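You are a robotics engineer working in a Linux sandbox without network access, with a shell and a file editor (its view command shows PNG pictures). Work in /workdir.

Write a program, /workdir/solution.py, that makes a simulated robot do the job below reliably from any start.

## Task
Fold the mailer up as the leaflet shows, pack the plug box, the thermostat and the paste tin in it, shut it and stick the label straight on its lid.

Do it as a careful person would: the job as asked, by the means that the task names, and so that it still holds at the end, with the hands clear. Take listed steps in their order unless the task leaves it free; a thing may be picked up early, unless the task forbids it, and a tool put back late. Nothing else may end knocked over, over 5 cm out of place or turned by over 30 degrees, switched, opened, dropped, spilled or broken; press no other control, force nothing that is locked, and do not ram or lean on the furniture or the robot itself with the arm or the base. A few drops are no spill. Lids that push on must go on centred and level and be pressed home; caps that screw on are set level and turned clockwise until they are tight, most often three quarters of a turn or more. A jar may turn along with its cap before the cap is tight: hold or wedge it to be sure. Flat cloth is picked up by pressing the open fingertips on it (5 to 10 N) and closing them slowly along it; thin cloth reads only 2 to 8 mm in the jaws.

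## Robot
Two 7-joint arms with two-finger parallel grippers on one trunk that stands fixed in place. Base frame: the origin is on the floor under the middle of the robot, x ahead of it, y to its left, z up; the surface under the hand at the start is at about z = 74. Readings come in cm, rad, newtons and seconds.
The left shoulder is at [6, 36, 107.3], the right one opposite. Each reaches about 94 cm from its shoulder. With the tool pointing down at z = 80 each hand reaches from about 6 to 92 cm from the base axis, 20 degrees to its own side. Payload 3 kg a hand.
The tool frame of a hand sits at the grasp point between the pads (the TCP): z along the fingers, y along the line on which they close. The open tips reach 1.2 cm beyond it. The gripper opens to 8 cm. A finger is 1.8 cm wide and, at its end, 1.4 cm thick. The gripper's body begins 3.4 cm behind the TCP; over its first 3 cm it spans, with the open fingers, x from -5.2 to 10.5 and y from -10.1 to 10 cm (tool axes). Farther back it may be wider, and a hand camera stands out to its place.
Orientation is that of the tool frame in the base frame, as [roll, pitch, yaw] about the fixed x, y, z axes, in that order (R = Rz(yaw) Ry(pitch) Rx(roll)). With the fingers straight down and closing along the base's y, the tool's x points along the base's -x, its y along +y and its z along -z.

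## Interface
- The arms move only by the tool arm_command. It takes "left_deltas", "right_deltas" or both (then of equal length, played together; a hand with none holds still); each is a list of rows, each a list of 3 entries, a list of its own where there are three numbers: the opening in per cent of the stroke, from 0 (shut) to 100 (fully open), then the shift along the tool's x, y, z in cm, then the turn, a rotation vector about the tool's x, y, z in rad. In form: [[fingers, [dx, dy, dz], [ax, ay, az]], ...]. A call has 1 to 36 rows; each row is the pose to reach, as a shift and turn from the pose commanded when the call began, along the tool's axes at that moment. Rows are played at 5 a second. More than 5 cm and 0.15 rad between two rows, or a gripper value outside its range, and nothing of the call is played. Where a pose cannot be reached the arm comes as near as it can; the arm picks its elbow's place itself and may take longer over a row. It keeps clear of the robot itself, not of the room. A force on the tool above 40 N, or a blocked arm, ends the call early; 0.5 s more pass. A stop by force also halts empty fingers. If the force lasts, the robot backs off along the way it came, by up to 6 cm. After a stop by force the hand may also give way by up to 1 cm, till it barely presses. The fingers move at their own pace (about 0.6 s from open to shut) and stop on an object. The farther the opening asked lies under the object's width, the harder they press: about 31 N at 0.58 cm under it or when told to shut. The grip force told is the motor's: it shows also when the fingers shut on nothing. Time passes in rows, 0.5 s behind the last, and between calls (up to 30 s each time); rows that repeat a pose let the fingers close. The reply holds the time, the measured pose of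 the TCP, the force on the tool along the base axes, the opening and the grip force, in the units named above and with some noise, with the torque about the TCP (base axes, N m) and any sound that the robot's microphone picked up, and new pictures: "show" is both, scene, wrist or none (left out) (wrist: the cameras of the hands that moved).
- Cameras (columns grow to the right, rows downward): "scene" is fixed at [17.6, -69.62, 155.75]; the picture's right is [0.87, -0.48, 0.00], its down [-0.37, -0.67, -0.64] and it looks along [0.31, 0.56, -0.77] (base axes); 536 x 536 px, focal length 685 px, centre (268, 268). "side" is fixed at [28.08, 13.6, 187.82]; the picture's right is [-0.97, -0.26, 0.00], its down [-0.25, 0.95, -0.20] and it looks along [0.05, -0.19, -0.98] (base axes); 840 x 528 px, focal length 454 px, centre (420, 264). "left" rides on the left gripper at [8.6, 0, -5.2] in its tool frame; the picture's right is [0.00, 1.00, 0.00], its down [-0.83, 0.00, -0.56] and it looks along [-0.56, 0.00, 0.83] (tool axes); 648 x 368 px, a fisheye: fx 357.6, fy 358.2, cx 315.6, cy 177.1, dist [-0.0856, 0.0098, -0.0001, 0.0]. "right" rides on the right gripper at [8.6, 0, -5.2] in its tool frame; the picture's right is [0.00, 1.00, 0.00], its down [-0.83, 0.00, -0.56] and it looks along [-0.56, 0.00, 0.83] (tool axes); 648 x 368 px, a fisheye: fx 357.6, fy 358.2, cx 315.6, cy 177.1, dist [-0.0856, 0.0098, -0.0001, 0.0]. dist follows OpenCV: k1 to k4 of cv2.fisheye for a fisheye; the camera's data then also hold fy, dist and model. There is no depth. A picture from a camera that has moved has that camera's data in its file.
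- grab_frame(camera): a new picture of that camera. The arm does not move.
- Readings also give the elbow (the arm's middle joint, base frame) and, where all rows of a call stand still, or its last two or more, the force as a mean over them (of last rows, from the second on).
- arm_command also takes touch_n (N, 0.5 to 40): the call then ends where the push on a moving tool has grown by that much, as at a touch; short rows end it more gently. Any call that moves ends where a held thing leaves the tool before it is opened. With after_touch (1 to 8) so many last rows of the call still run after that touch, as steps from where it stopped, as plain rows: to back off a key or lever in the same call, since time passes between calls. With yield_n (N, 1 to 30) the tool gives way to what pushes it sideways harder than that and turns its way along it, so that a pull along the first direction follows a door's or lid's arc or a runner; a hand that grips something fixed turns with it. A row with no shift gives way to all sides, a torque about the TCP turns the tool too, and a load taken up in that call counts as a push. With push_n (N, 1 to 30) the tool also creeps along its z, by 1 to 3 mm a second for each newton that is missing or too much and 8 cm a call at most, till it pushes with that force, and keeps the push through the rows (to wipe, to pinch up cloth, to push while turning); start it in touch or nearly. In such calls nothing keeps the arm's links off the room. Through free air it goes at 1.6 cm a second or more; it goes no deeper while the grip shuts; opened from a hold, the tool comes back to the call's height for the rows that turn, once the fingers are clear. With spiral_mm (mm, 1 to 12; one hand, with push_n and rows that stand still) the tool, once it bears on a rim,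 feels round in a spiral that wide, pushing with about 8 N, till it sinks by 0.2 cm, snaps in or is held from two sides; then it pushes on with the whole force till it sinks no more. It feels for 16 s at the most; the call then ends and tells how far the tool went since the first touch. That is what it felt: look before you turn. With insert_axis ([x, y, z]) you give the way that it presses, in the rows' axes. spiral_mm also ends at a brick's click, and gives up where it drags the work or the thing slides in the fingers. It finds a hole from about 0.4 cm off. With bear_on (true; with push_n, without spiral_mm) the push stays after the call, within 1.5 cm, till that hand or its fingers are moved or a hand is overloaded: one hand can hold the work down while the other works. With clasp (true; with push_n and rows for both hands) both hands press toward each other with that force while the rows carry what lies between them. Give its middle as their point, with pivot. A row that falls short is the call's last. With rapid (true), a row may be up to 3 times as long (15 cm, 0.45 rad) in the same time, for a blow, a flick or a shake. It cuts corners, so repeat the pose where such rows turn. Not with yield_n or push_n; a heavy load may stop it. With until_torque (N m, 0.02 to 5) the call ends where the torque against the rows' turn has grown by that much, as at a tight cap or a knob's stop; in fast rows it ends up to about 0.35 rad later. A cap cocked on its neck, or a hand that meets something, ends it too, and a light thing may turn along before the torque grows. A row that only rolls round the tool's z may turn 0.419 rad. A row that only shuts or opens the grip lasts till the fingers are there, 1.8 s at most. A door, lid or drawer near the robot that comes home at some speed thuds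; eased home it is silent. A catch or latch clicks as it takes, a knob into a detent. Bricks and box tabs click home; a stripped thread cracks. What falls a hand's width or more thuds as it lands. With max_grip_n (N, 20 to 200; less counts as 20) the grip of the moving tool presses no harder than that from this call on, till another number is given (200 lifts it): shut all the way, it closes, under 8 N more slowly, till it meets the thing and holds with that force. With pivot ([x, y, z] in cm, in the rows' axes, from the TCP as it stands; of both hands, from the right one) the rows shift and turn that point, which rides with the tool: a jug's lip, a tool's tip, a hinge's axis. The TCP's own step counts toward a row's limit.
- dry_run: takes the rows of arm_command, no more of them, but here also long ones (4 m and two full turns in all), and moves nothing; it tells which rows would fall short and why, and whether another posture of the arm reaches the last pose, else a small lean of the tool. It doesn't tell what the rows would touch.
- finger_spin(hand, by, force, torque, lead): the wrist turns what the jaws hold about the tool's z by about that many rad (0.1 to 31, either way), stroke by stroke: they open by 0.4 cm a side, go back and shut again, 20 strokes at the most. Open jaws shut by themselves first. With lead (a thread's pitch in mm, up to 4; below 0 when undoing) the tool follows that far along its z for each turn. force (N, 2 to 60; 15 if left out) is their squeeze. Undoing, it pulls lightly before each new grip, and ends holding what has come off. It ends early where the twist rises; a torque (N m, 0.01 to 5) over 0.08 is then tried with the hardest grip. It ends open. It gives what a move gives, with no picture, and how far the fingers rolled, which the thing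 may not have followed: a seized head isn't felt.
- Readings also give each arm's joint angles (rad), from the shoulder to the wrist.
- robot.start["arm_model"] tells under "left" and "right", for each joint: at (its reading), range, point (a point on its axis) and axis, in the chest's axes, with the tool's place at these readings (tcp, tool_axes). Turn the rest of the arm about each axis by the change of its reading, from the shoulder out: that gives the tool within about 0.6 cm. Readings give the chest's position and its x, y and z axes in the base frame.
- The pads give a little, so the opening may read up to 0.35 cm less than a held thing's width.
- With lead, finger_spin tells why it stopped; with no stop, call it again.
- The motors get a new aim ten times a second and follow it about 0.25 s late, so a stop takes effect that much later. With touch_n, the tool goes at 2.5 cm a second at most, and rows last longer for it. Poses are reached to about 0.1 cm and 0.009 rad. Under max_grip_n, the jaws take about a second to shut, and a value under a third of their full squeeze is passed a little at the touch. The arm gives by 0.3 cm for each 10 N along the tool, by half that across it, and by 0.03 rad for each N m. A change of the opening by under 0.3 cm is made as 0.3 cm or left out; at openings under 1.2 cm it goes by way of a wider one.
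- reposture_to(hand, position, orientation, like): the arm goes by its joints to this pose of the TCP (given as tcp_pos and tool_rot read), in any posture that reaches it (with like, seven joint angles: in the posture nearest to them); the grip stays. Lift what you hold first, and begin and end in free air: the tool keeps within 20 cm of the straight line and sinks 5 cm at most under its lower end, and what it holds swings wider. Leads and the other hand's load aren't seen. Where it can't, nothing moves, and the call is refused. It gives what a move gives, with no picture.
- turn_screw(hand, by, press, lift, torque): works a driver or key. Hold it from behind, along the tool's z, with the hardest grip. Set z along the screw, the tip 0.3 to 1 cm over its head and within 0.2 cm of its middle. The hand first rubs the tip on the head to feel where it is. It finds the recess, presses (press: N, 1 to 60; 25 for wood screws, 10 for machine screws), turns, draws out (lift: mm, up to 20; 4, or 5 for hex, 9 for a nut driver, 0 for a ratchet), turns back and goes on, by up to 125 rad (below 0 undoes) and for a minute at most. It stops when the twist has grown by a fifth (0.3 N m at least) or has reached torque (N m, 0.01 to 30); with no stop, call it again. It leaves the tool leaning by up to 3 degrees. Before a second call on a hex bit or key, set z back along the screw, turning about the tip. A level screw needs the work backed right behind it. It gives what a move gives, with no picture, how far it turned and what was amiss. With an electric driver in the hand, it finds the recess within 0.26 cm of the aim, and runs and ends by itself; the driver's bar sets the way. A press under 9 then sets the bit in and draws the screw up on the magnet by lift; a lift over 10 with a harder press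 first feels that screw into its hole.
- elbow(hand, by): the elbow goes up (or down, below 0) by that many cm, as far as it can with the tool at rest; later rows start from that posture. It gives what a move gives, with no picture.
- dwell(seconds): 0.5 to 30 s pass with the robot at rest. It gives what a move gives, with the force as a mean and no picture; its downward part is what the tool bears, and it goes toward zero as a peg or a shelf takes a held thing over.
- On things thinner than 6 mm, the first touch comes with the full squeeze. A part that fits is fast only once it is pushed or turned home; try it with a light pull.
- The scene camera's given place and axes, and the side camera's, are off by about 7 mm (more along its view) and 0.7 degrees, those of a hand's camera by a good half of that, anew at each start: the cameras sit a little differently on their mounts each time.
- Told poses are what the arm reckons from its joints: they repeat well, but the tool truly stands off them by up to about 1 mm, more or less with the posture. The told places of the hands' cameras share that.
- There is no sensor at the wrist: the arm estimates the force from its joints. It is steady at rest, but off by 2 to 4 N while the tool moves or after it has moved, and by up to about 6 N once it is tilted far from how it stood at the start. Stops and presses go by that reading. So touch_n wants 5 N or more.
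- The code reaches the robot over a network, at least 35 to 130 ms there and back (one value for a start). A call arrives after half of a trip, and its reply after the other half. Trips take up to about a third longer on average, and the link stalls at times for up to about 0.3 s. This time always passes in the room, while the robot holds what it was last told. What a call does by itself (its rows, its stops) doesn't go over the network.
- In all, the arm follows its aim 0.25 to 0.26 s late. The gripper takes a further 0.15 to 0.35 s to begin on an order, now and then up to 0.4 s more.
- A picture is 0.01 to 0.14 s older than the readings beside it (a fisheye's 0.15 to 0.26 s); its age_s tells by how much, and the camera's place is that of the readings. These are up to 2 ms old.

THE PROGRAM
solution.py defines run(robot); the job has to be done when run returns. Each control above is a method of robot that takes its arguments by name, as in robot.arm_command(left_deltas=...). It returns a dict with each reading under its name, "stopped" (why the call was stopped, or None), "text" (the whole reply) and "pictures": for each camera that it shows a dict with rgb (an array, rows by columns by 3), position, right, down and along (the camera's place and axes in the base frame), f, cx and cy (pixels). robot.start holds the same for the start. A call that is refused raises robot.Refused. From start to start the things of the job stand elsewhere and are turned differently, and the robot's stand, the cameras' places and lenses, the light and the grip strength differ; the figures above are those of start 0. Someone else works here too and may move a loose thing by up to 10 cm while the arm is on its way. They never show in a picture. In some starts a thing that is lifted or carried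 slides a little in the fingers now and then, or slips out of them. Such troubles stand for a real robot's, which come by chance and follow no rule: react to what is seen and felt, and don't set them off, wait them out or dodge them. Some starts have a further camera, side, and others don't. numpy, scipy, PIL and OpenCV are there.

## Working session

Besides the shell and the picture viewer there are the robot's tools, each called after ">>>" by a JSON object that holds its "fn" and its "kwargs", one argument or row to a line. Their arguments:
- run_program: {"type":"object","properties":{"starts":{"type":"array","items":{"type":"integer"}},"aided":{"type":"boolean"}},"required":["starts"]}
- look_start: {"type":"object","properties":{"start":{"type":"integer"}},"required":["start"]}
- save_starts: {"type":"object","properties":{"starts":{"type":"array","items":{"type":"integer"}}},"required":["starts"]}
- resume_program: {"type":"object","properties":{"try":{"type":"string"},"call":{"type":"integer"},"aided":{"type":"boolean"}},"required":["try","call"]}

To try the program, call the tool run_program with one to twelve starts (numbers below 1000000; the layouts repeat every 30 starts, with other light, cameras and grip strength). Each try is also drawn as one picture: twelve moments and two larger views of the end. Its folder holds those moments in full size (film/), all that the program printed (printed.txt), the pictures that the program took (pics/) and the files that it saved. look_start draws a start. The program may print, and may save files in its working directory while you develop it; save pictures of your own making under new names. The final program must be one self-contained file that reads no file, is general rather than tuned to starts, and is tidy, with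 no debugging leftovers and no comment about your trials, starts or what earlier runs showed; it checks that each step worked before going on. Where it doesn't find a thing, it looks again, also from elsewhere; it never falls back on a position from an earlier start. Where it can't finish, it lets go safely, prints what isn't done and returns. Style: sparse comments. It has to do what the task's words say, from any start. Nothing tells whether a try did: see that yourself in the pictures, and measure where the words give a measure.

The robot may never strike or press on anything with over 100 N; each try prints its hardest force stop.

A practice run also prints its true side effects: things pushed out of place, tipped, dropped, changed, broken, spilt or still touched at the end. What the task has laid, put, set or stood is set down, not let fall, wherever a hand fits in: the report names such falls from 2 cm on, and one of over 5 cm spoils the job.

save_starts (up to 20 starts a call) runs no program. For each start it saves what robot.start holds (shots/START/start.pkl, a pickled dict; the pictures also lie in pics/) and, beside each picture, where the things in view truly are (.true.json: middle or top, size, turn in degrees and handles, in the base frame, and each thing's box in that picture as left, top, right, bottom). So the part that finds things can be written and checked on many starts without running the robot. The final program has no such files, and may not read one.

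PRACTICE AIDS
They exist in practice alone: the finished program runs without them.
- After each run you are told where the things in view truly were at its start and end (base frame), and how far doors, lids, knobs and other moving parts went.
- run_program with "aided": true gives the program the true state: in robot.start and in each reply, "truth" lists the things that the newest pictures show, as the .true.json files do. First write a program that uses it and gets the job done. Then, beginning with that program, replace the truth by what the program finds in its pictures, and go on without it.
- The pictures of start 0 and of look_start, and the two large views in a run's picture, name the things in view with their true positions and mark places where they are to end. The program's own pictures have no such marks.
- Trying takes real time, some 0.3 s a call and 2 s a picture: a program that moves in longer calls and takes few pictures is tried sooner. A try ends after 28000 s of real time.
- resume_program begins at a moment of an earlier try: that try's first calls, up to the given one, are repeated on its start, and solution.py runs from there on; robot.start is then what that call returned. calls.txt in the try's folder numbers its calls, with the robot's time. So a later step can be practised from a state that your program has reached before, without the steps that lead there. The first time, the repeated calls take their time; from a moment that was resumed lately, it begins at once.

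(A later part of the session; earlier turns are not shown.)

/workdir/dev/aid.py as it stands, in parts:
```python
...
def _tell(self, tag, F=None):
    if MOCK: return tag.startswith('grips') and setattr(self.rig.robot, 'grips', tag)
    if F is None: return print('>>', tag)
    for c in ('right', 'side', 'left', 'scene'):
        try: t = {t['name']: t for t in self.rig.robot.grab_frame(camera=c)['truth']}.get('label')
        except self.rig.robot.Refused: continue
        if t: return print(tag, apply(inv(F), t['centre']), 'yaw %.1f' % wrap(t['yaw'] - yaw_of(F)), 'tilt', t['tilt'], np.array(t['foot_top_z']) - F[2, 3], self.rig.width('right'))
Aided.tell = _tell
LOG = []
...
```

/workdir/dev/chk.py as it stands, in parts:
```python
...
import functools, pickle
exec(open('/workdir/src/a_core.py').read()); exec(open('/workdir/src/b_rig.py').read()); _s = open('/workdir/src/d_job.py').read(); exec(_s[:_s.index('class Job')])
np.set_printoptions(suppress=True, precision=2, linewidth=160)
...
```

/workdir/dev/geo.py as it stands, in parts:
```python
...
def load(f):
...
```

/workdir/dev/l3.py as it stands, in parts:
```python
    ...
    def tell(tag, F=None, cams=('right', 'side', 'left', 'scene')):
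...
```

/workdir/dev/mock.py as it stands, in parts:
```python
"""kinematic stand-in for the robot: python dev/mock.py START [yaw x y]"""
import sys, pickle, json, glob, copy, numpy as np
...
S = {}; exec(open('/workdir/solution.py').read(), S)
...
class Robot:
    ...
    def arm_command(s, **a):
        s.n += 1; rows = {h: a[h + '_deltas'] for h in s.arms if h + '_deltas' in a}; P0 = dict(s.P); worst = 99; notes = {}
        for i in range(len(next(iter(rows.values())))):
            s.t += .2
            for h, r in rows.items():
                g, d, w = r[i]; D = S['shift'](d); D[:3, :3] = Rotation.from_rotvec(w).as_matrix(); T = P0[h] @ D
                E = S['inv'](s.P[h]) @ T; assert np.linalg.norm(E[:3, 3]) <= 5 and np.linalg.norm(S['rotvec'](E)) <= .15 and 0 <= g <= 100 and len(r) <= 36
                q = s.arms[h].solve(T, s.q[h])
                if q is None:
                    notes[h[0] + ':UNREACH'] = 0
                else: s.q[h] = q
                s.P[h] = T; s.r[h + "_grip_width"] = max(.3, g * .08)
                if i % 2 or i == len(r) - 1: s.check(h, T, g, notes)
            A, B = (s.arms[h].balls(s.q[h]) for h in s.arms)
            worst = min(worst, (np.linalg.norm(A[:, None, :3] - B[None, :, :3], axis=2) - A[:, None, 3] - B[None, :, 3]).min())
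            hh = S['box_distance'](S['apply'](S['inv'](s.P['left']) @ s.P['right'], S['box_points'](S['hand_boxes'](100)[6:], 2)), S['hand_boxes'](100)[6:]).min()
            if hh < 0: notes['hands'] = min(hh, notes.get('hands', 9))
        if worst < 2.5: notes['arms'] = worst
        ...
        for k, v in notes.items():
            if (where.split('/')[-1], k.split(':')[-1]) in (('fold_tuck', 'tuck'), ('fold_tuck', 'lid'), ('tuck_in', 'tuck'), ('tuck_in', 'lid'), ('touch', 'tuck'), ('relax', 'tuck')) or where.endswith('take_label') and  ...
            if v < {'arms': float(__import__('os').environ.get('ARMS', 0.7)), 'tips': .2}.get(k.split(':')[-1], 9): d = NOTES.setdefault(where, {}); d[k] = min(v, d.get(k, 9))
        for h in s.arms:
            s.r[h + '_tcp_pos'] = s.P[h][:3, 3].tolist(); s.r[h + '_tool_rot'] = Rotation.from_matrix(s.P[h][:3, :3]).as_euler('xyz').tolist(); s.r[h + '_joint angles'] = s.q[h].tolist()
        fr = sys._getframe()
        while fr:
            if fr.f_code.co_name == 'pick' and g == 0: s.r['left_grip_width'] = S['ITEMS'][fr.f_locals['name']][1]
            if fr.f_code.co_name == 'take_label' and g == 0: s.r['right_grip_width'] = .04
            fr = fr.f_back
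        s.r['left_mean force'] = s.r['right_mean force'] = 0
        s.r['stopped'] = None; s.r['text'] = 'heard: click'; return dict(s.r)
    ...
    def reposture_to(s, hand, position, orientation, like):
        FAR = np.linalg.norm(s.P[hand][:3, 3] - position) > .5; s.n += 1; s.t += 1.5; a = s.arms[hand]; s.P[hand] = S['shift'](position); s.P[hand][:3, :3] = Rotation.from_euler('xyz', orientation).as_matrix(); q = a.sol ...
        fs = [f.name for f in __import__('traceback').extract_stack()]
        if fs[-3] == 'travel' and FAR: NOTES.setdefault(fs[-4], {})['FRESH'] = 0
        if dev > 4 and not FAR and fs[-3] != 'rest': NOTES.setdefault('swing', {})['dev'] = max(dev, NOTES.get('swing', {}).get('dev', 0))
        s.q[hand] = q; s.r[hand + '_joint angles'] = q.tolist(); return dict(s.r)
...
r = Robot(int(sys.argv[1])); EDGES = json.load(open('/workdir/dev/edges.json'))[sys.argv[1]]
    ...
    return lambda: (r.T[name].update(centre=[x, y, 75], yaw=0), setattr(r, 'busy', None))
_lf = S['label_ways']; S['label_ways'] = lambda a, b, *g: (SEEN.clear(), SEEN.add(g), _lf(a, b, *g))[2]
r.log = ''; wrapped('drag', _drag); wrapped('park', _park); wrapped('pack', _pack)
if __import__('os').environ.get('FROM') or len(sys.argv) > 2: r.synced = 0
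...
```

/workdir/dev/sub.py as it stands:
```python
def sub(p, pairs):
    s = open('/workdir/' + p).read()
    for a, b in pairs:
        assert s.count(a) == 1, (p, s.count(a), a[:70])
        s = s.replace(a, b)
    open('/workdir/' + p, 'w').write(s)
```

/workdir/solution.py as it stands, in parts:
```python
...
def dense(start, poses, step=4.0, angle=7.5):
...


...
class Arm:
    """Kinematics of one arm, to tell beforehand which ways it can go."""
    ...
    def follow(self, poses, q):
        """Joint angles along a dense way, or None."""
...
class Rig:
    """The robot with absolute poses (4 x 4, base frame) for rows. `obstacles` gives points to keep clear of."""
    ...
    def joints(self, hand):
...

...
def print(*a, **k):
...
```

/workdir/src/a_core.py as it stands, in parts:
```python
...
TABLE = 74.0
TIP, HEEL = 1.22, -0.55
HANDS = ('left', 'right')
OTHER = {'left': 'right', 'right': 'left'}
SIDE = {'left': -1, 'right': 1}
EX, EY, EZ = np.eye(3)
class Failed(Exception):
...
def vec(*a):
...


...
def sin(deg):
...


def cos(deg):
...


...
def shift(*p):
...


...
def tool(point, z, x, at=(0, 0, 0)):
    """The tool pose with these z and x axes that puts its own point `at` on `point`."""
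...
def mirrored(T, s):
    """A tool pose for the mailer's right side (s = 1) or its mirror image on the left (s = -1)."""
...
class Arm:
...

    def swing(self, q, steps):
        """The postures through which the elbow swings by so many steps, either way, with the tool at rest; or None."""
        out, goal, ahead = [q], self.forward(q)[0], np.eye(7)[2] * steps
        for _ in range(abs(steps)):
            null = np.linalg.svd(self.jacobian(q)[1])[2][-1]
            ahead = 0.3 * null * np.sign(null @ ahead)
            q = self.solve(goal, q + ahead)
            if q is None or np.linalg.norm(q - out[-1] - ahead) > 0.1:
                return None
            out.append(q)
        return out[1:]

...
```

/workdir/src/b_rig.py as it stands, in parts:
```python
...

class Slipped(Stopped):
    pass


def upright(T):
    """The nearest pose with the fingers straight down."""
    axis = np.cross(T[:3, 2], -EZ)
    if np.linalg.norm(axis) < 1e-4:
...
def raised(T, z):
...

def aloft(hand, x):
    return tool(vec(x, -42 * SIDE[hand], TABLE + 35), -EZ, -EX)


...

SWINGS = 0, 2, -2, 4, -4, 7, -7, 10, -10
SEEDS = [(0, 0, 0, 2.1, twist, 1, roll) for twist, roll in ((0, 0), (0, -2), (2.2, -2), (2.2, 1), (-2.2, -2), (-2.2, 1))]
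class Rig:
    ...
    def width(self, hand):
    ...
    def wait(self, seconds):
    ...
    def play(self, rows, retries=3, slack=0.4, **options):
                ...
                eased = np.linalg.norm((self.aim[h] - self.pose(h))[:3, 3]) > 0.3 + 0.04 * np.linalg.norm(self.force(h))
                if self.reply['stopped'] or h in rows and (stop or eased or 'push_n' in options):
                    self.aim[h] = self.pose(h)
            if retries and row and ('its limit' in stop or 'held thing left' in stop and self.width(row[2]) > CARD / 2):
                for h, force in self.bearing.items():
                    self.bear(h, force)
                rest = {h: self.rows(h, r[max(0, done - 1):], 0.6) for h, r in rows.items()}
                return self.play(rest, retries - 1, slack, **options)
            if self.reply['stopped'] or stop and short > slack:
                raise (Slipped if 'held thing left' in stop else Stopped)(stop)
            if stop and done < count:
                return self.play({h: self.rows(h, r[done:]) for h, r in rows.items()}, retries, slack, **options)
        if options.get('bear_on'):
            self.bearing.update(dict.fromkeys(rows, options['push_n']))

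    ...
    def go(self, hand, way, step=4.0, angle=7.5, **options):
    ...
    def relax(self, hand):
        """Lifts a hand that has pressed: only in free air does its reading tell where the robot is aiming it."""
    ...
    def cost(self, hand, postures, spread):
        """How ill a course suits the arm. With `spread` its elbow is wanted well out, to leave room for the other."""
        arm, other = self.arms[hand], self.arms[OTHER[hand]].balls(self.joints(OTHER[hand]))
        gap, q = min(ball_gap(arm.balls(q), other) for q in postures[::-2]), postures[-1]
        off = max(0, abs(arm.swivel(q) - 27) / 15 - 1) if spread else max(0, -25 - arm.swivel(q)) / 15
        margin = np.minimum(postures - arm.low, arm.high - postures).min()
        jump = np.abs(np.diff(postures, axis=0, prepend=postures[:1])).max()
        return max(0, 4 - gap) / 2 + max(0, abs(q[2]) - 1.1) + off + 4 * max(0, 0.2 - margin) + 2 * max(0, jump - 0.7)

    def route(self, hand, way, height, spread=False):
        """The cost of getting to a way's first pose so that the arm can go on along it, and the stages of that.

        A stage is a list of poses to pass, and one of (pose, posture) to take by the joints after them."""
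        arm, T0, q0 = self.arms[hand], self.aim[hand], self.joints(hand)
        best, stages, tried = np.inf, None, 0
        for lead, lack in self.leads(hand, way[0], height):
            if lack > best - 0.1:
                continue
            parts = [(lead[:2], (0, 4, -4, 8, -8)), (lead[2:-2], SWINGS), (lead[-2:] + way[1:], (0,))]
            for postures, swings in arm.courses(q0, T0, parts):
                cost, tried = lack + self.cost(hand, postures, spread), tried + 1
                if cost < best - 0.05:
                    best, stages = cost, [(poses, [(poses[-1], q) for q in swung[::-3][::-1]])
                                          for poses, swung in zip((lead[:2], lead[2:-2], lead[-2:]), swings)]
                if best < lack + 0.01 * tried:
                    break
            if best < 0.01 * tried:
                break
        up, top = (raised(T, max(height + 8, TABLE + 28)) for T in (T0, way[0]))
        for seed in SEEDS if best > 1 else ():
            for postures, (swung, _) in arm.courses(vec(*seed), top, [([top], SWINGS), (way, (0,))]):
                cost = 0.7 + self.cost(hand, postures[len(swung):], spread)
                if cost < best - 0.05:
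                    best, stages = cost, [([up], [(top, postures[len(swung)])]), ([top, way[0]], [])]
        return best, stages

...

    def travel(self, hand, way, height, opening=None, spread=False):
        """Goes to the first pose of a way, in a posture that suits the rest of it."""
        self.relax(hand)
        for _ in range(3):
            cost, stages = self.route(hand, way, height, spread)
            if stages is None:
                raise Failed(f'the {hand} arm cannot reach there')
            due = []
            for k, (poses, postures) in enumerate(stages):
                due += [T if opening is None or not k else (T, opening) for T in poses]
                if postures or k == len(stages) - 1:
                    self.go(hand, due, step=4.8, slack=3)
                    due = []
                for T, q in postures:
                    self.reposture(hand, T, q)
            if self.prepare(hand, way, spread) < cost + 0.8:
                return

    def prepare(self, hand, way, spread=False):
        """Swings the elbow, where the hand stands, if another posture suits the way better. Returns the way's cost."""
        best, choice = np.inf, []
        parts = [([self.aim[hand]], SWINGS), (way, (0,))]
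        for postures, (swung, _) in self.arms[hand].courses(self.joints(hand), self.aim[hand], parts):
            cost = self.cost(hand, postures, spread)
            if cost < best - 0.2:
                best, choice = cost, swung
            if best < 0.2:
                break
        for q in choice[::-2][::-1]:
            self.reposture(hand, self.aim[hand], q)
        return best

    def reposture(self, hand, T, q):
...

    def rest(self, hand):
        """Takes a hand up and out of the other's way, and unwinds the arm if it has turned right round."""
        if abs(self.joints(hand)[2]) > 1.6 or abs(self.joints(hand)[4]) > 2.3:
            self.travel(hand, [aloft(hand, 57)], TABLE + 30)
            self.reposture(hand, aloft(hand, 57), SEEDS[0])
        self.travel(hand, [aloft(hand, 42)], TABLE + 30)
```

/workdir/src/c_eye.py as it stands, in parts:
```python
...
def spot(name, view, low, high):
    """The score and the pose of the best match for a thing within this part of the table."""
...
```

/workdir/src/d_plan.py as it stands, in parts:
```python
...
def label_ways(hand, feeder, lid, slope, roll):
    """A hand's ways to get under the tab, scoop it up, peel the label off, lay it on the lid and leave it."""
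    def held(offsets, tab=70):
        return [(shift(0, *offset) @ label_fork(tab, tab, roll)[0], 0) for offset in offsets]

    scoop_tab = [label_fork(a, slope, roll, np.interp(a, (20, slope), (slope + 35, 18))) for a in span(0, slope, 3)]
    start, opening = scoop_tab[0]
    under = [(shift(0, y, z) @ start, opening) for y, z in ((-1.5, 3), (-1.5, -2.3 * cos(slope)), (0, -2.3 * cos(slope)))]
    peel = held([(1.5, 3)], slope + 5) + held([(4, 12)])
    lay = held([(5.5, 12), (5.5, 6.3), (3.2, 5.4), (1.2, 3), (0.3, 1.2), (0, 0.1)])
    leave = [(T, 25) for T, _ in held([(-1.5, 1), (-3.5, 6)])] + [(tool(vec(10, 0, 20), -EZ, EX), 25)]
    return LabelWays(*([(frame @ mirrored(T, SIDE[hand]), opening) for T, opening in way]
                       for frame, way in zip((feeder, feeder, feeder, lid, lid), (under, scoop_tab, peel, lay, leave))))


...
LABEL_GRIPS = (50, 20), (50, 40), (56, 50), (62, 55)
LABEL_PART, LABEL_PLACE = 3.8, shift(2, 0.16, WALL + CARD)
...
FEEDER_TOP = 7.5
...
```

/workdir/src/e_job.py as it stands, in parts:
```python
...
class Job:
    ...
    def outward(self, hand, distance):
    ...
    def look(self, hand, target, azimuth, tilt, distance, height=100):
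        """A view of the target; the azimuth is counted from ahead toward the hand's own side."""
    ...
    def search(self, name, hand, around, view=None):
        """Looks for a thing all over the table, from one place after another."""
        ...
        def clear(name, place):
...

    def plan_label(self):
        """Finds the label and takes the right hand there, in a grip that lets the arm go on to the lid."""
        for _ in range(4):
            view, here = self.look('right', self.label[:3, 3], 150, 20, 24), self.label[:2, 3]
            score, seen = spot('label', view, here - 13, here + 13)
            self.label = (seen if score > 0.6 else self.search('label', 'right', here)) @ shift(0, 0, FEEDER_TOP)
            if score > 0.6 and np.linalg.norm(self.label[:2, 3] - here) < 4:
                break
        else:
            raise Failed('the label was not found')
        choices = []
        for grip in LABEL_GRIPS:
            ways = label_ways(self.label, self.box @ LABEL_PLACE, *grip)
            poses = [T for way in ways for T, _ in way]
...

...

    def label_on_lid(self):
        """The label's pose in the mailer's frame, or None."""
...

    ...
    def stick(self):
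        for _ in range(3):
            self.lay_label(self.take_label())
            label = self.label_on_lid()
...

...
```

```bash
cd /workdir; python - <<'EOF'
exec(open('dev/sub.py').read())
s = open('src/e_job.py').read()
a = s.index("    def plan_label(self):"); b = s.index("    def label_on_lid(self):")
s = s[:a] + '''    def find_label(self):
        for _ in range(4):
            view, here = self.look('right', self.label[:3, 3], 150, 20, 24), self.label[:2, 3]
            score, seen = spot('label', view, here - 13, here + 13)
            self.label = (seen if score > 0.6 else self.search('label', 'right', here)) @ shift(0, 0, FEEDER_TOP)
            if score > 0.6 and np.linalg.norm(self.label[:2, 3] - here) < 4:
                return self.rig.rest('right', 58)
        raise Failed('the label was not found')

    def reach_label(self):
        """Takes a hand to the label, in a grip that lets its arm go on to the lid. Returns the hand and its ways."""
        choices = []
        for grip, hand in product(LABEL_GRIPS, HANDS[::-1]):
            ways = label_ways(hand, self.label, self.box @ LABEL_PLACE, *grip)
            poses = [T for way in ways for T, _ in way]
            choices.append((self.rig.route(hand, poses, 95, True)[0] + 0.2 * len(choices), hand, ways, poses))
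            if min(cost for cost, *_ in choices) < 0.5 + 0.2 * len(choices):
                break
        _, hand, ways, poses = min(choices, key=lambda choice: choice[0])
        self.tell('grips %s %s' % (hand, np.array([choice[0] for choice in choices])))
        self.rig.travel(hand, poses, 95, ways.under[0][1], spread=True)
        return hand, ways

    def take_label(self):
        """Bends up the tab that juts out of the feeder, pinches it and peels the label off."""
        rig = self.rig
        for _ in range(3):
            self.find_label()
            hand, ways = self.reach_label()
            rig.go(hand, ways.under, step=0.5)
            rig.go(hand, ways.scoop, step=0.2)
            rig.grip(hand, 0, max_grip_n=20)
            rig.grip(hand, 0, max_grip_n=200)
            self.tell('hard', self.label)
            if rig.width(hand) < 0.3:
                rig.go(hand, ways.peel, step=0.5)
                return hand, ways
            rig.go(hand, (ways.under + ways.scoop)[::-1], step=0.3)
            rig.rest(hand)
        raise Failed('could not take the label')

    def lay_label(self, hand, ways):
        """Lands the label's far end, rolls the rest down, and lets go while the other hand pins it."""
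        rig, other, L = self.rig, OTHER[hand], self.box @ LABEL_PLACE
        rig.go(hand, ways.lay[:1], step=2.5)
        rig.wait(1.5)
        self.tell('above', L)
        rig.go(hand, ways.lay[1:], step=0.3)
        d = vec(cos(150), sin(150), 0)
        pin = L @ mirrored(tool(vec(-2.6, 3.9, 0), -d * sin(35) - EZ * cos(35), d, at=(0.9, 0, TIP)), SIDE[hand])
        aside = self.outward(other, 12) @ shift(0, 0, 8) @ pin
        rig.travel(other, [aside, shift(0, 0, 1) @ pin], 92, 0)
        rig.go(other, [shift(0, 0, 1) @ pin], step=1.5)
        rig.go(other, [shift(0, 0, -0.3) @ pin], step=0.1)
        rig.grip(hand, 25)
        rig.go(hand, ways.leave[:-1], step=0.3)
        self.tell('free', L)
        rig.go(other, [shift(0, 0, 2) @ pin, aside], step=1.5)
        rig.rest(other)
        rig.go(hand, ways.leave[-1:])
        rig.rest(hand)

    def press_label(self, L):
        rig = self.rig
        spots = [L @ tool(vec(x, y * LABEL_PART, 0), -EZ, EX, at=(0, 0, TIP)) for y in (0, -1, 1) for x in (0, -2.4, 2.4)]
        rig.travel('right', [shift(0, 0, 3) @ spots[0]] + spots, 90, 0)
        for T in spots:
            rig.go('right', [shift(0, 0, 1) @ T], step=1.5)
            rig.go('right', [shift(0, 0, z) @ T for z in (-0.3, -0.3, -0.3, -0.3, 0.2, 0.6, 1)], step=0.2)
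        self.tell('pressed', self.box @ LABEL_PLACE)
        rig.go('right', [shift(0, 0, 6) @ rig.aim['right']])

''' + s[b:]
s = s.replace("self.lay_label(self.take_label())", "self.lay_label(*self.take_label())")
open('src/e_job.py', 'w').write(s)
sub('src/b_rig.py', [("def aloft(hand, x):\n    return tool(vec(x, -42 * SIDE[hand], TABLE + 35), -EZ, -EX)", "def aloft(hand, x, aside=42):\n    return tool(vec(x, -aside * SIDE[hand], TABLE + 35), -EZ, -EX)"),
  ("    def rest(self, hand):", "    def rest(self, hand, aside=42):"), ("        self.travel(hand, [aloft(hand, 42)], TABLE + 30)", "        self.travel(hand, [aloft(hand, 42, aside)], TABLE + 30)")])
sub('dev/mock.py', [("s.r['right_grip_width'] = .04", "s.r['right_grip_width'] = s.r['left_grip_width'] = .04"), ("_lf = S['label_ways']; S['label_ways'] = lambda a, b, *g: (SEEN.clear(), SEEN.add(g), _lf(a, b, *g))[2]\n", "")])
sub('dev/aid.py', [("self.rig.width('right'))\nAided.tell", "self.rig.width('right'), self.rig.width('left'))\nAided.tell")])
EOF
time W=900 ./all q1 0 27 3 2 14 17 4 19
```

```text
0 =45,12 t907 [hover l 1.0] [rest l 0.7F] [roll_side r 0.7] [roll_side l 1.0] [look l 0.7F] [hold_box l 1.0] [rest r 0.7F] [rest l 0.8] 435 c grips left [1.12 0.8 ] | rest: FRESH 0.0 | fold_up/roll_side: arms -3.1 | roll_side/latch_side: arms -4.3 | fold_up/unhand: arms -1.1 | unhand/rest: arms -0.4 | look: FRESH 0.0
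27 =50,8 t868 [rest l 0.7F] [rest r 0.7F] [rest l 0.7F] [rest l 0.7] 410 c grips left [1.26 0.87] | rest: FRESH 0.0
3 =45,17 t929 [rest r 0.7F] [roll_side l 1.0] [hold_box l 1.1] [reach_lab l 1.2] [rest l 0.8] 454 c grips left [2.54 1.36 1.66 1.82 1.96] | rest: FRESH 0.0
2 =50,23 t940 [rest l 0.7F] [roll_side l 0.9] [reach_lab l 0.8] [rest l 0.8] 451 c grips left [4.65 1.02 4.62] | rest: FRESH 0.0 | swing: dev 14.8
14 =50,22 t883 [roll_side l 0.8] [reach_lab l 0.8] [rest l 0.8] 414 c grips left [1.93 1.01  inf]
17 =50,27 t983 [roll_side l 0.8] [reach_lab l 0.9] [rest l 0.7] 474 c grips left [4.02 1.09 2.55]
4 =45,7 t880 [rest r 0.7F] [roll_side r 0.8] [look l 0.7F] 417 c grips right [0.51] | rest: FRESH 0.0 | swing: dev 16.7
19 =45,7 t872 [rest r 0.7F] [roll_side r 0.8] 413 c grips left [0.81 0.79] | rest: FRESH 0.0
real	1m58.527s
user	3m46.791s
sys	0m0.568s
```

```bash
cd /workdir; sed -i "s/NOTES.setdefault('swing', {})\['dev'\] = max(dev, NOTES.get('swing', {}).get('dev', 0))/NOTES.setdefault('\/'.join(fs[-5:-2]), {})['dev'] = dev; __import__('os').environ.get('TRACE') and print('mock swing', s.q[hand].round(1), np.round(like, 1), q.round(1))/" dev/mock.py; TRACE='roll_side|pin_walls|hold_front' python dev/mock.py 0 2>&1 | grep -i mock  | cut -c1-170 | awk '!s[$0]++' | head -18 & TRACE=xx python dev/mock.py 4 | grep mock; wait
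```

```text
mock swing [ 2.8  0.4 -2.6  2.3  0.2  1.2 -1.5] [ 0.2 -0.4  0.   2.3  0.   1.2 -1.3] [ 0.2 -0.4  0.   2.3  0.   1.2 -1.3]
mock 4 =45,7 t880 [rest r 0.7F] [roll_side r 0.8] [look l 0.7F] 417 c grips right [0.51] | rest: FRESH 0.0 | locate/look/travel: dev 16.7
mock hold_front/take_panel ['left'] 31.8 [-0.3 -0.4  0.8  2.8  0.5  0.7 -1.5] -18 [-0.8 -0.7  0.5  2.6  0.4  1.2 -0.5] -24
mock hold_front/take_panel ['left'] 25.9 [-0.6 -0.1  1.3  2.9  1.1  0.2 -2. ] -5 [-0.8 -0.7  0.5  2.6  0.4  1.2 -0.5] -24
mock hold_front/take_panel ['left'] 36.0 [-0.2  0.3  0.8  2.9  0.6 -0.2 -1.7] 11 [-0.8 -0.7  0.5  2.6  0.4  1.2 -0.5] -24
mock fold_up/pin_walls ['left'] 6.7 [ 0.3  0.2  0.1  2.7  0.1  0.2 -1. ] 2 [ 0.6  0.5  0.2  2.2 -0.7  0.4  1.4] 5
mock pin_walls/bear ['left'] 6.8 [ 0.3  0.2  0.1  2.7  0.1  0.2 -1. ] 2 [ 0.6  0.5  0.2  2.2 -0.7  0.4  1.4] 5
mock fold_up/roll_side ['right'] 16.9 [ 0.3  0.2  0.1  2.7  0.1  0.2 -1. ] 2 [ 0.2 -0.1  0.4  2.4  0.1  0.8  0.2] -2
mock fold_up/roll_side ['right'] 13.7 [ 0.3  0.2  0.1  2.7  0.1  0.2 -1. ] 2 [-1.4 -0.4  1.9  2.6  1.6  0.9 -0.8] -21
mock fold_up/roll_side ['right'] 9.4 [ 0.3  0.2  0.1  2.7  0.1  0.2 -1. ] 2 [-1.3 -0.5  2.   2.3  1.6  0.8 -0.4] -25
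mock fold_up/roll_side ['right'] 8.0 [ 0.3  0.2  0.1  2.7  0.1  0.2 -1. ] 2 [-1.3 -0.5  2.   2.3  1.5  0.8 -0.4] -26
mock fold_up/roll_side ['right'] 9.6 [ 0.3  0.2  0.1  2.7  0.1  0.2 -1. ] 2 [-0.9 -0.2  1.5  2.6  1.2  0.7 -0.5] -13
mock fold_up/roll_side ['right'] 21.3 [ 0.3  0.2  0.1  2.7  0.1  0.2 -1. ] 2 [-1.6 -0.6  2.1  2.5  1.8  1.  -1. ] -27
mock fold_up/roll_side ['right'] 1.6 [ 0.3  0.2  0.1  2.7  0.1  0.2 -1. ] 2 [-1.4 -0.8  2.2  2.2  1.6  0.7 -0.3] -33
mock fold_up/roll_side ['right'] -3.1 [ 0.3  0.2  0.1  2.7  0.1  0.2 -1. ] 2 [-1.3 -0.9  2.1  2.1  1.2  0.8  0.1] -43
mock roll_side/latch_side ['right'] -3.1 [ 0.3  0.2  0.1  2.7  0.1  0.2 -1. ] 2 [-1.3 -0.9  2.1  2.1  1.2  0.8  0.1] -43
mock roll_side/latch_side ['right'] -4.3 [ 0.3  0.2  0.1  2.7  0.1  0.2 -1. ] 2 [-1.3 -1.   2.1  2.1  1.   0.9  0.2] -47
mock roll_side/latch_side ['right'] -4.1 [ 0.3  0.2  0.1  2.7  0.1  0.2 -1. ] 2 [-1.3 -0.9  2.2  2.1  1.2  0.8  0.1] -43
mock roll_side/latch_side ['right'] -3.1 [ 0.3  0.2  0.1  2.7  0.1  0.2 -1. ] 2 [-1.3 -0.9  2.2  2.1  1.2  0.8  0.1] -43
mock roll_side/latch_side ['right'] -3.5 [ 0.3  0.2  0.1  2.7  0.1  0.2 -1. ] 2 [-1.3 -1.   2.2  2.1  1.2  0.8  0.1] -43
```

```bash
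cd /workdir; DUMP=roll_sider ./all q1 0 >/dev/null; cat > dev/pl2.py <<'EOF'
import sys, pickle, numpy as np
S = {}; exec(open('/workdir/solution.py').read(), S); globals().update(S)
n = sys.argv[1]; hand, way, height, spread, reply, aim, obst, label, box = pickle.load(open(f'/tmp/dump{n}.pkl', 'rb'))
start = pickle.load(open(f'/workdir/shots/{n}/start.pkl', 'rb')); arm = Arm(start, hand)
class R: pass
r = R(); r.start = start; r.log = ''; S['MOCK'] = True; rig = Rig(r, lambda: obst); rig.reply = reply; rig.aim = aim
cost, stages = rig.route(hand, way, height, spread); q = rig.joints(hand); T = aim[hand]; print(cost, q)
for poses, posts in stages:
    for P in poses:
        a = arm.follow(dense(T, [P], 4.8, 7.5), q); b = arm.follow(dense(T, [P], 8, 15), q); q = a[-1]; T = P; print('fine', q.round(1), 'coarse', b[-1].round(1))
    for _, q in posts: print('  swing', q.round(1))
for st in ((1, 7.5), (4, 7.5), (8, 15)):
    P = arm.follow(dense(T, way, *st), q); print(st, rig.cost(hand, P, spread), [p.round(1) for p in P[::max(1, len(P) // 5)]][-2:], P[-1].round(1))
EOF
python dev/pl2.py 0
```

```text
0.7306959460008979 [ 0.31 -0.09  0.31  2.18  0.03  1.04 -0.97]
fine [ 0.3 -0.1  0.3  2.2  0.   1.  -1. ] coarse [ 0.3 -0.1  0.3  2.2  0.   1.  -1. ]
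fine [ 0.3 -0.1  0.3  2.3  0.   1.  -0.6] coarse [ 0.3 -0.1  0.3  2.3  0.   1.  -0.6]
fine [ 0.3 -0.1  0.3  2.4  0.   0.9 -0.2] coarse [ 0.3 -0.1  0.3  2.4  0.   0.9 -0.2]
fine [ 0.2 -0.1  0.4  2.4  0.1  0.8  0.2] coarse [ 0.2 -0.1  0.4  2.4  0.1  0.8  0.2]
  swing [ 0.  -0.1  0.6  2.4  0.1  0.8  0.1]
  swing [-0.6 -0.3  1.1  2.4  0.3  0.9 -0. ]
  swing [-0.9 -0.7  1.4  2.4  0.8  1.1 -0.4]
fine [-1.  -0.2  1.4  2.6  1.4  0.8 -0.7] coarse [-1.  -0.2  1.4  2.6  1.4  0.8 -0.7]
fine [-1.4 -0.4  1.9  2.6  1.6  0.9 -0.8] coarse [-1.4 -0.4  1.9  2.6  1.6  0.9 -0.8]
(1, 7.5) 5.820657065471531 [array([-1.4, -0.7,  2.3,  2.2,  1.6,  0.7, -0.4]), array([-1.3, -0.9,  2.2,  2.1,  1.2,  0.8,  0.1])] [-1.3 -0.9  2.2  2.1  1.2  0.8  0.1]
(4, 7.5) 0.7051562569351955 [array([0.7, 0.5, 0.1, 2.3, 0.5, 0.2, 0.3]), array([ 1. ,  0.5, -0.2,  2.2,  0.2,  0.4,  0.6])] [ 1.   0.6 -0.2  2.2  0.2  0.4  0.6]
(8, 15) 0.7112561759823954 [array([0.7, 0.5, 0.1, 2.3, 0.5, 0.2, 0.3]), array([ 1. ,  0.5, -0.2,  2.2,  0.2,  0.4,  0.6])] [ 1.   0.6 -0.2  2.2  0.2  0.4  0.6]
```

```bash
cd /workdir; python - <<'EOF'
exec(open('dev/sub.py').read())
sub('src/b_rig.py', [("""        margin = np.minimum(postures - arm.low, arm.high - postures).min()
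        jump = np.abs(np.diff(postures, axis=0, prepend=postures[:1])).max()
        return max(0, 4 - gap) / 2 + max(0, abs(q[2]) - 1.1) + off + 4 * max(0, 0.2 - margin) + 2 * max(0, jump - 0.7)
""", """        return max(0, 4 - gap) / 2 + max(0, abs(q[2]) - 1.1) + off + 4 * max(0, 0.2 - arm.margin(postures))
""")])
sub('src/a_core.py', [("""    def swing(self, q, steps):""", """    def margin(self, postures):
        \"\"\"How far these postures keep from the joints' limits, and from where the arm's way cannot be foreseen.\"\"\"
        q = np.array(postures)
        singular = np.hypot(q[:, [1, 5]], np.cos(q[:, [2, 4]]))
        return min((q - self.low).min(), (self.high - q).min(), singular.min() - 0.2)

    def swing(self, q, steps):""")])
EOF
time W=900 ./all q1
```

```text
0 =45,12 t955 [hover l 1.0] [rest l 0.7F] [roll_side r 1.1] [roll_side l 1.0] [look l 0.7F] [hold_box l 0.7] [look l 0.8] [look l 0.8] [rest l 0.8] [rest l 0.7F] 479 c grips left [1.15 0.71] | rest: FRESH 0.0 | look: FRESH 0.0 | stick/lay_label: l:UNREACH 0.0 | lay_label/rest: l:UNREACH 0.0
1 =50,10 t878 [reach_lab l 0.8] [rest l 0.7] 413 c grips left [0.97 0.96 1.43]
2 =50,23 t950 [rest l 0.7F] [roll_side l 0.9] [reach_lab l 1.1] [rest l 0.9] 461 c grips left [4.59 1.31 2.57 1.43 2.01] | rest: FRESH 0.0 | locate/look/travel: dev 14.8
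3 =45,17 t923 [roll_side r 1.6] [roll_side l 0.9] [hold_box l 1.1] [rest l 0.7] 447 c grips left [2.53 0.7 ] | stick/lay_label: l:UNREACH 0.0
4 =45,7 t914 [rest r 0.7F] [roll_side r 0.8] [roll_side l 0.9] 444 c grips right [0.61] | rest: FRESH 0.0
5 =55,21 t878 [rest l 0.7F] [reach_lab r 0.8] 413 c grips right [0.76 0.97] | rest: FRESH 0.0
6 =52,7 t869 [rest l 0.7F] [rest r 0.7F] [reach_lab r 0.8] 415 c grips right [0.75  inf] | rest: FRESH 0.0
7 =50,14 t879 [rest l 0.7F] [roll_side l 0.8] [rest r 0.7F] [reach_lab l 0.7] 418 c grips left [1.74 0.95 1.82] | rest: FRESH 0.0
8 =50,7 t876 [rest r 0.7F] [rest l 0.7F] 423 c grips right [0.52] | rest: FRESH 0.0
9 =52,13 t851 [rest l 0.7F] 391 c grips right [0.3] | rest: FRESH 0.0
10 =50,17 t870 [roll_side l 0.9] 409 c grips right [0.27]
11 =52,8 t916 [rest r 0.7F] 425 c grips right [0.43] | rest: FRESH 0.0
12 =52,18 t906 [roll_side l 0.7] [reach_lab r 0.7] [reach_lab r 3.0] 430 c grips right [0.74 1.49] | take_label/reach_label: r:UNREACH 0.0
13 =52,13 t858 396 c grips right [0.]
14 =50,22 t890 [roll_side l 0.9] 427 c grips left [1.27 1.28  inf 1.18]
15 =50,7 t885 [rest r 0.7F] 426 c grips right [0.62] | change_hands/rest/travel: dev 23.2
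16 =52,16 t882 [rest l 0.7F] 413 c grips right [0.28] | rest: FRESH 0.0
17 =50,27 t960 [take_pane r 0.8] [roll_side l 0.9] 449 c grips left [4.19 1.27 3.27 1.21]
18 =50,7 t919 [rest r 0.7F] 436 c grips right [0.5] | rest: FRESH 0.0
19 =45,7 t914 [hover l 1.0] [rest r 0.7F] [roll_side r 0.9] [roll_side l 0.8] 450 c grips right [0.44] | rest: FRESH 0.0
20 =50,9 t872 [rest l 0.7F] [rest r 0.7F] [rest l 0.7F] [look l 0.7F] [reach_lab r 0.9] 417 c grips right [0.86 1.24] | make_room/rest/travel: dev 22.1 | rest: FRESH 0.0 | look: FRESH 0.0
21 =45,9 t904 [rest r 0.7F] [roll_side r 1.0] [roll_side l 0.9] [look l 1.0] 445 c grips right [0.69] | rest: FRESH 0.0
22 =52,9 t864 [rest l 0.7F] [rest r 0.7F] [rest r 0.7F] 406 c grips right [0.59] | rest: FRESH 0.0
23 =52,14 t896 [rest l 0.7F] [reach_lab r 0.8] 424 c grips right [0.76 1.  ] | rest: FRESH 0.0
24 =45,7 t894 [rest r 0.7F] [roll_side r 0.9] [roll_side l 0.9] [look l 0.7F] 435 c grips right [0.56] | rest: FRESH 0.0 | look: FRESH 0.0
25 =52,7 t920 [rest r 0.7F] [look l 0.7F] 436 c grips right [0.63] | rest: FRESH 0.0 | look: FRESH 0.0
26 =50,20 t902 [rest l 0.7F] [roll_side l 0.9] [rest r 0.7] [reach_lab l 1.1] [rest l 0.7] 434 c grips left [2.98 1.27 2.14 1.76] | rest: FRESH 0.0
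27 =50,8 t879 [rest r 0.7F] [reach_lab l 0.8] [rest l 0.8] 417 c grips left [1.28 1.02  inf] | rest: FRESH 0.0
28 =50,18 t901 [rest l 0.7F] [roll_side l 0.9] [look l 0.7F] 422 c grips right [0.14] | rest: FRESH 0.0 | look: FRESH 0.0
29 =52,23 t890 [roll_side l 0.9] [take_pane l 0.8] 426 c grips right [0.03]
real	5m38.574s
user	11m6.628s
sys	0m2.023s
```

```bash
cd /workdir; python - <<'EOF'
exec(open('dev/sub.py').read())
s = open('src/b_rig.py').read()
a = s.index("    def travel(self"); b = s.index("    def prepare(self")
s = s[:a] + '''    def take_route(self, hand, stages, opening):
        due = []
        for k, (poses, postures) in enumerate(stages):
            due += [T if opening is None or not k else (T, opening) for T in poses]
            if postures or k == len(stages) - 1:
                self.go(hand, due, step=4.8, slack=3)
                due = []
            for T, q in postures:
                if T[2, 3] >= CLEAR or np.abs(q - self.joints(hand)).max() < 1.2:
                    self.reposture(hand, T, q)

    def travel(self, hand, way, height, opening=None, spread=False):
        """Goes to the first pose of a way, in a posture that suits the rest of it."""
        self.relax(hand)
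        for _ in range(3):
            cost, stages = self.route(hand, way, height, spread)
            if stages is None:
                break
            with suppress(Short):
                self.take_route(hand, stages, opening)
                if self.prepare(hand, way, spread) < cost + 0.8:
                    break
        if np.linalg.norm((self.aim[hand] - way[0])[:3, 3]) > 3:
            raise Failed(f'the {hand} arm cannot reach there')

''' + s[b:]
open('src/b_rig.py', 'w').write(s)
sub('src/b_rig.py', [("class Slipped(Stopped):\n    pass\n", "class Slipped(Stopped):\n    pass\n\n\nclass Short(Stopped):\n    pass\n"),
 ("""            if self.reply['stopped'] or stop and short > slack:
                raise (Slipped if 'held thing left' in stop else Stopped)(stop)
""", """            if self.reply['stopped']:
                raise (Slipped if 'held thing left' in stop else Stopped)(stop)
            if stop and short > slack:
                raise Short(stop)
"""), ("raised(T, max(height + 8, TABLE + 28)) for T in", "raised(T, max(height + 8, CLEAR)) for T in"),
 ("SWINGS = 0, 2,", "CLEAR = TABLE + 28\nSWINGS = 0, 2,"), ("if T[2, 3] >= CLEAR or", "if T[2, 3] > CLEAR - 0.1 or")])
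sub('dev/mock.py', [("notes[h[0] + ':UNREACH'] = 0", "notes[h[0] + ':UNREACH'] = 0; __import__('os').environ.get('TRACE') and print('mock unreach', T[:3, 3].round(0), s.q[h].round(1))")])
EOF
./mk q1; TRACE='lay_label' python dev/mock.py 0 2>&1 | grep -i mock  | cut -c1-170 | awk '!s[$0]++' | head -24 > /tmp/a.txt & TRACE=xx python dev/mock.py 3 | grep mock | cut -c1-170 | head; wait; cat /tmp/a.txt
```

```text
mock unreach [40. 19. 93.] [-1.6  0.2  1.7  2.7 -2.  -0.1  0.5]
mock unreach [42. 21. 96.] [-1.6  0.2  1.7  2.7 -2.  -0.1  0.5]
mock 3 =45,17 t923 [roll_side r 1.6] [roll_side l 0.9] [hold_box l 1.1] [rest l 0.7] 447 c grips left [2.53 0.7 ] | stick/lay_label: l:UNREACH 0.0
mock stick/lay_label ['left'] 10.5 [-1.5  0.4  1.8  2.7 -0.8  0.2 -0.6] 21 [-0.5 -0.4 -0.   2.4 -0.   1.1 -0.5] 0
mock stick/lay_label ['left'] 47.9 [-0.4  0.1  0.8  2.8 -0.4 -0.2 -0.8] 6 [-0.5 -0.4 -0.   2.4 -0.   1.1 -0.5] 0
mock stick/lay_label ['left'] 45.5 [-0.1  0.2  0.6  2.9 -0.1 -0.4 -1.1] 8 [-0.5 -0.4 -0.   2.4 -0.   1.1 -0.5] 0
mock lay_label/take_route ['right'] 25.4 [-0.1  0.2  0.6  2.9 -0.1 -0.4 -1.1] 8 [ 0.1 -0.1  0.3  2.5  0.1  0.7 -1.2] -3
mock lay_label/take_route ['right'] 15.6 [-0.1  0.2  0.6  2.9 -0.1 -0.4 -1.1] 8 [-0.1  0.3  0.6  2.2  0.6  0.8 -2.1] 10
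mock stick/lay_label ['right'] 9.9 [-0.1  0.2  0.6  2.9 -0.1 -0.4 -1.1] 8 [ 0.2  0.6  0.6  2.   0.5  0.6 -1.9] 19
mock stick/lay_label ['right'] 9.2 [-0.1  0.2  0.6  2.9 -0.1 -0.4 -1.1] 8 [ 0.2  0.7  0.6  2.   0.5  0.6 -2. ] 19
mock stick/lay_label ['left'] 9.2 [-0.1  0.2  0.6  2.9 -0.1 -0.4 -1.1] 8 [ 0.2  0.7  0.6  2.   0.5  0.6 -2. ] 19
mock stick/lay_label ['left'] 9.3 [-0.4 -0.1  0.7  2.9 -1.2 -0.3 -0.1] -2 [ 0.2  0.7  0.6  2.   0.5  0.6 -2. ] 19
mock stick/lay_label ['right'] 9.6 [-0.4 -0.1  0.7  2.9 -1.2 -0.3 -0.1] -2 [-0.1  0.3  0.6  2.2  0.6  0.8 -2.1] 10
mock unreach [42. 16. 96.] [-1.3 -0.3  1.6  2.5 -2.2 -0.5  1. ]
mock unreach [43. 18. 98.] [-1.3 -0.3  1.6  2.5 -2.2 -0.5  1. ]
mock unreach [ 45.  20. 101.] [-1.3 -0.3  1.6  2.5 -2.2 -0.5  1. ]
mock stick/lay_label ['left'] 38.1 [-1.3 -0.3  1.6  2.5 -2.2 -0.5  1. ] -15 [-0.6 -0.6  0.4  2.6  0.2  1.2 -0.4] -15
mock unreach [ 45.  20. 105.] [-1.3 -0.3  1.6  2.5 -2.2 -0.5  1. ]
mock unreach [ 45.  20. 108.] [-1.3 -0.3  1.6  2.5 -2.2 -0.5  1. ]
mock unreach [ 45.  20. 112.] [-1.3 -0.3  1.6  2.5 -2.2 -0.5  1. ]
mock 0 =45,12 t955 [hover l 1.0] [rest l 0.7F] [roll_side r 1.1] [roll_side l 1.0] [look l 0.7F] [hold_box l 0.7] [look l 0.8] [look l 0.8] [rest l 0.8] [rest l 0.7F] 479
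```

```bash
cd /workdir; python - <<'EOF'
exec(open('dev/sub.py').read())
sub('src/d_plan.py', [("    leave = [(T, 25) for T, _ in held([(-1.5, 1), (-3.5, 6)])] + [(tool(vec(10, 0, 20), -EZ, EX), 25)]\n", "    leave = [(T, 25) for T, _ in held([(-1.5, 1), (-3.5, 6), (8, 14)])]\n")])
EOF
time W=900 ./all q1 0 3 12 2
```

```text
0 =45,12 t962 [hover l 1.0] [rest l 0.7F] [roll_side r 1.1] [roll_side l 1.0] [look l 0.7F] [hold_box l 0.7] [look l 0.8] [look l 0.8] [rest l 0.8] [rest l 0.7] 481 c grips left [1.38 0.78]
3 =45,17 t917 [roll_side r 1.6] [roll_side l 0.9] [hold_box l 1.1] [rest l 0.7F] 444 c grips left [2.79 1.14 2.02 1.07] | rest/take_route: l:UNREACH 0.0
12 =52,18 t907 [roll_side l 0.7] [reach_lab r 0.7] [reach_lab r 3.3] 429 c grips right [0.74 1.29] | reach_label/take_route: r:UNREACH 0.0
2 =50,23 t952 [rest l 0.7F] [roll_side l 0.9] [reach_lab l 0.8] [rest l 0.9] 462 c grips left [4.68 0.98 4.63] | look/travel/take_route: dev 14.8
real	1m13.350s
user	2m10.122s
sys	0m0.274s
```

```bash
cd /workdir; ./mk q1
```

```text
(no output)
```

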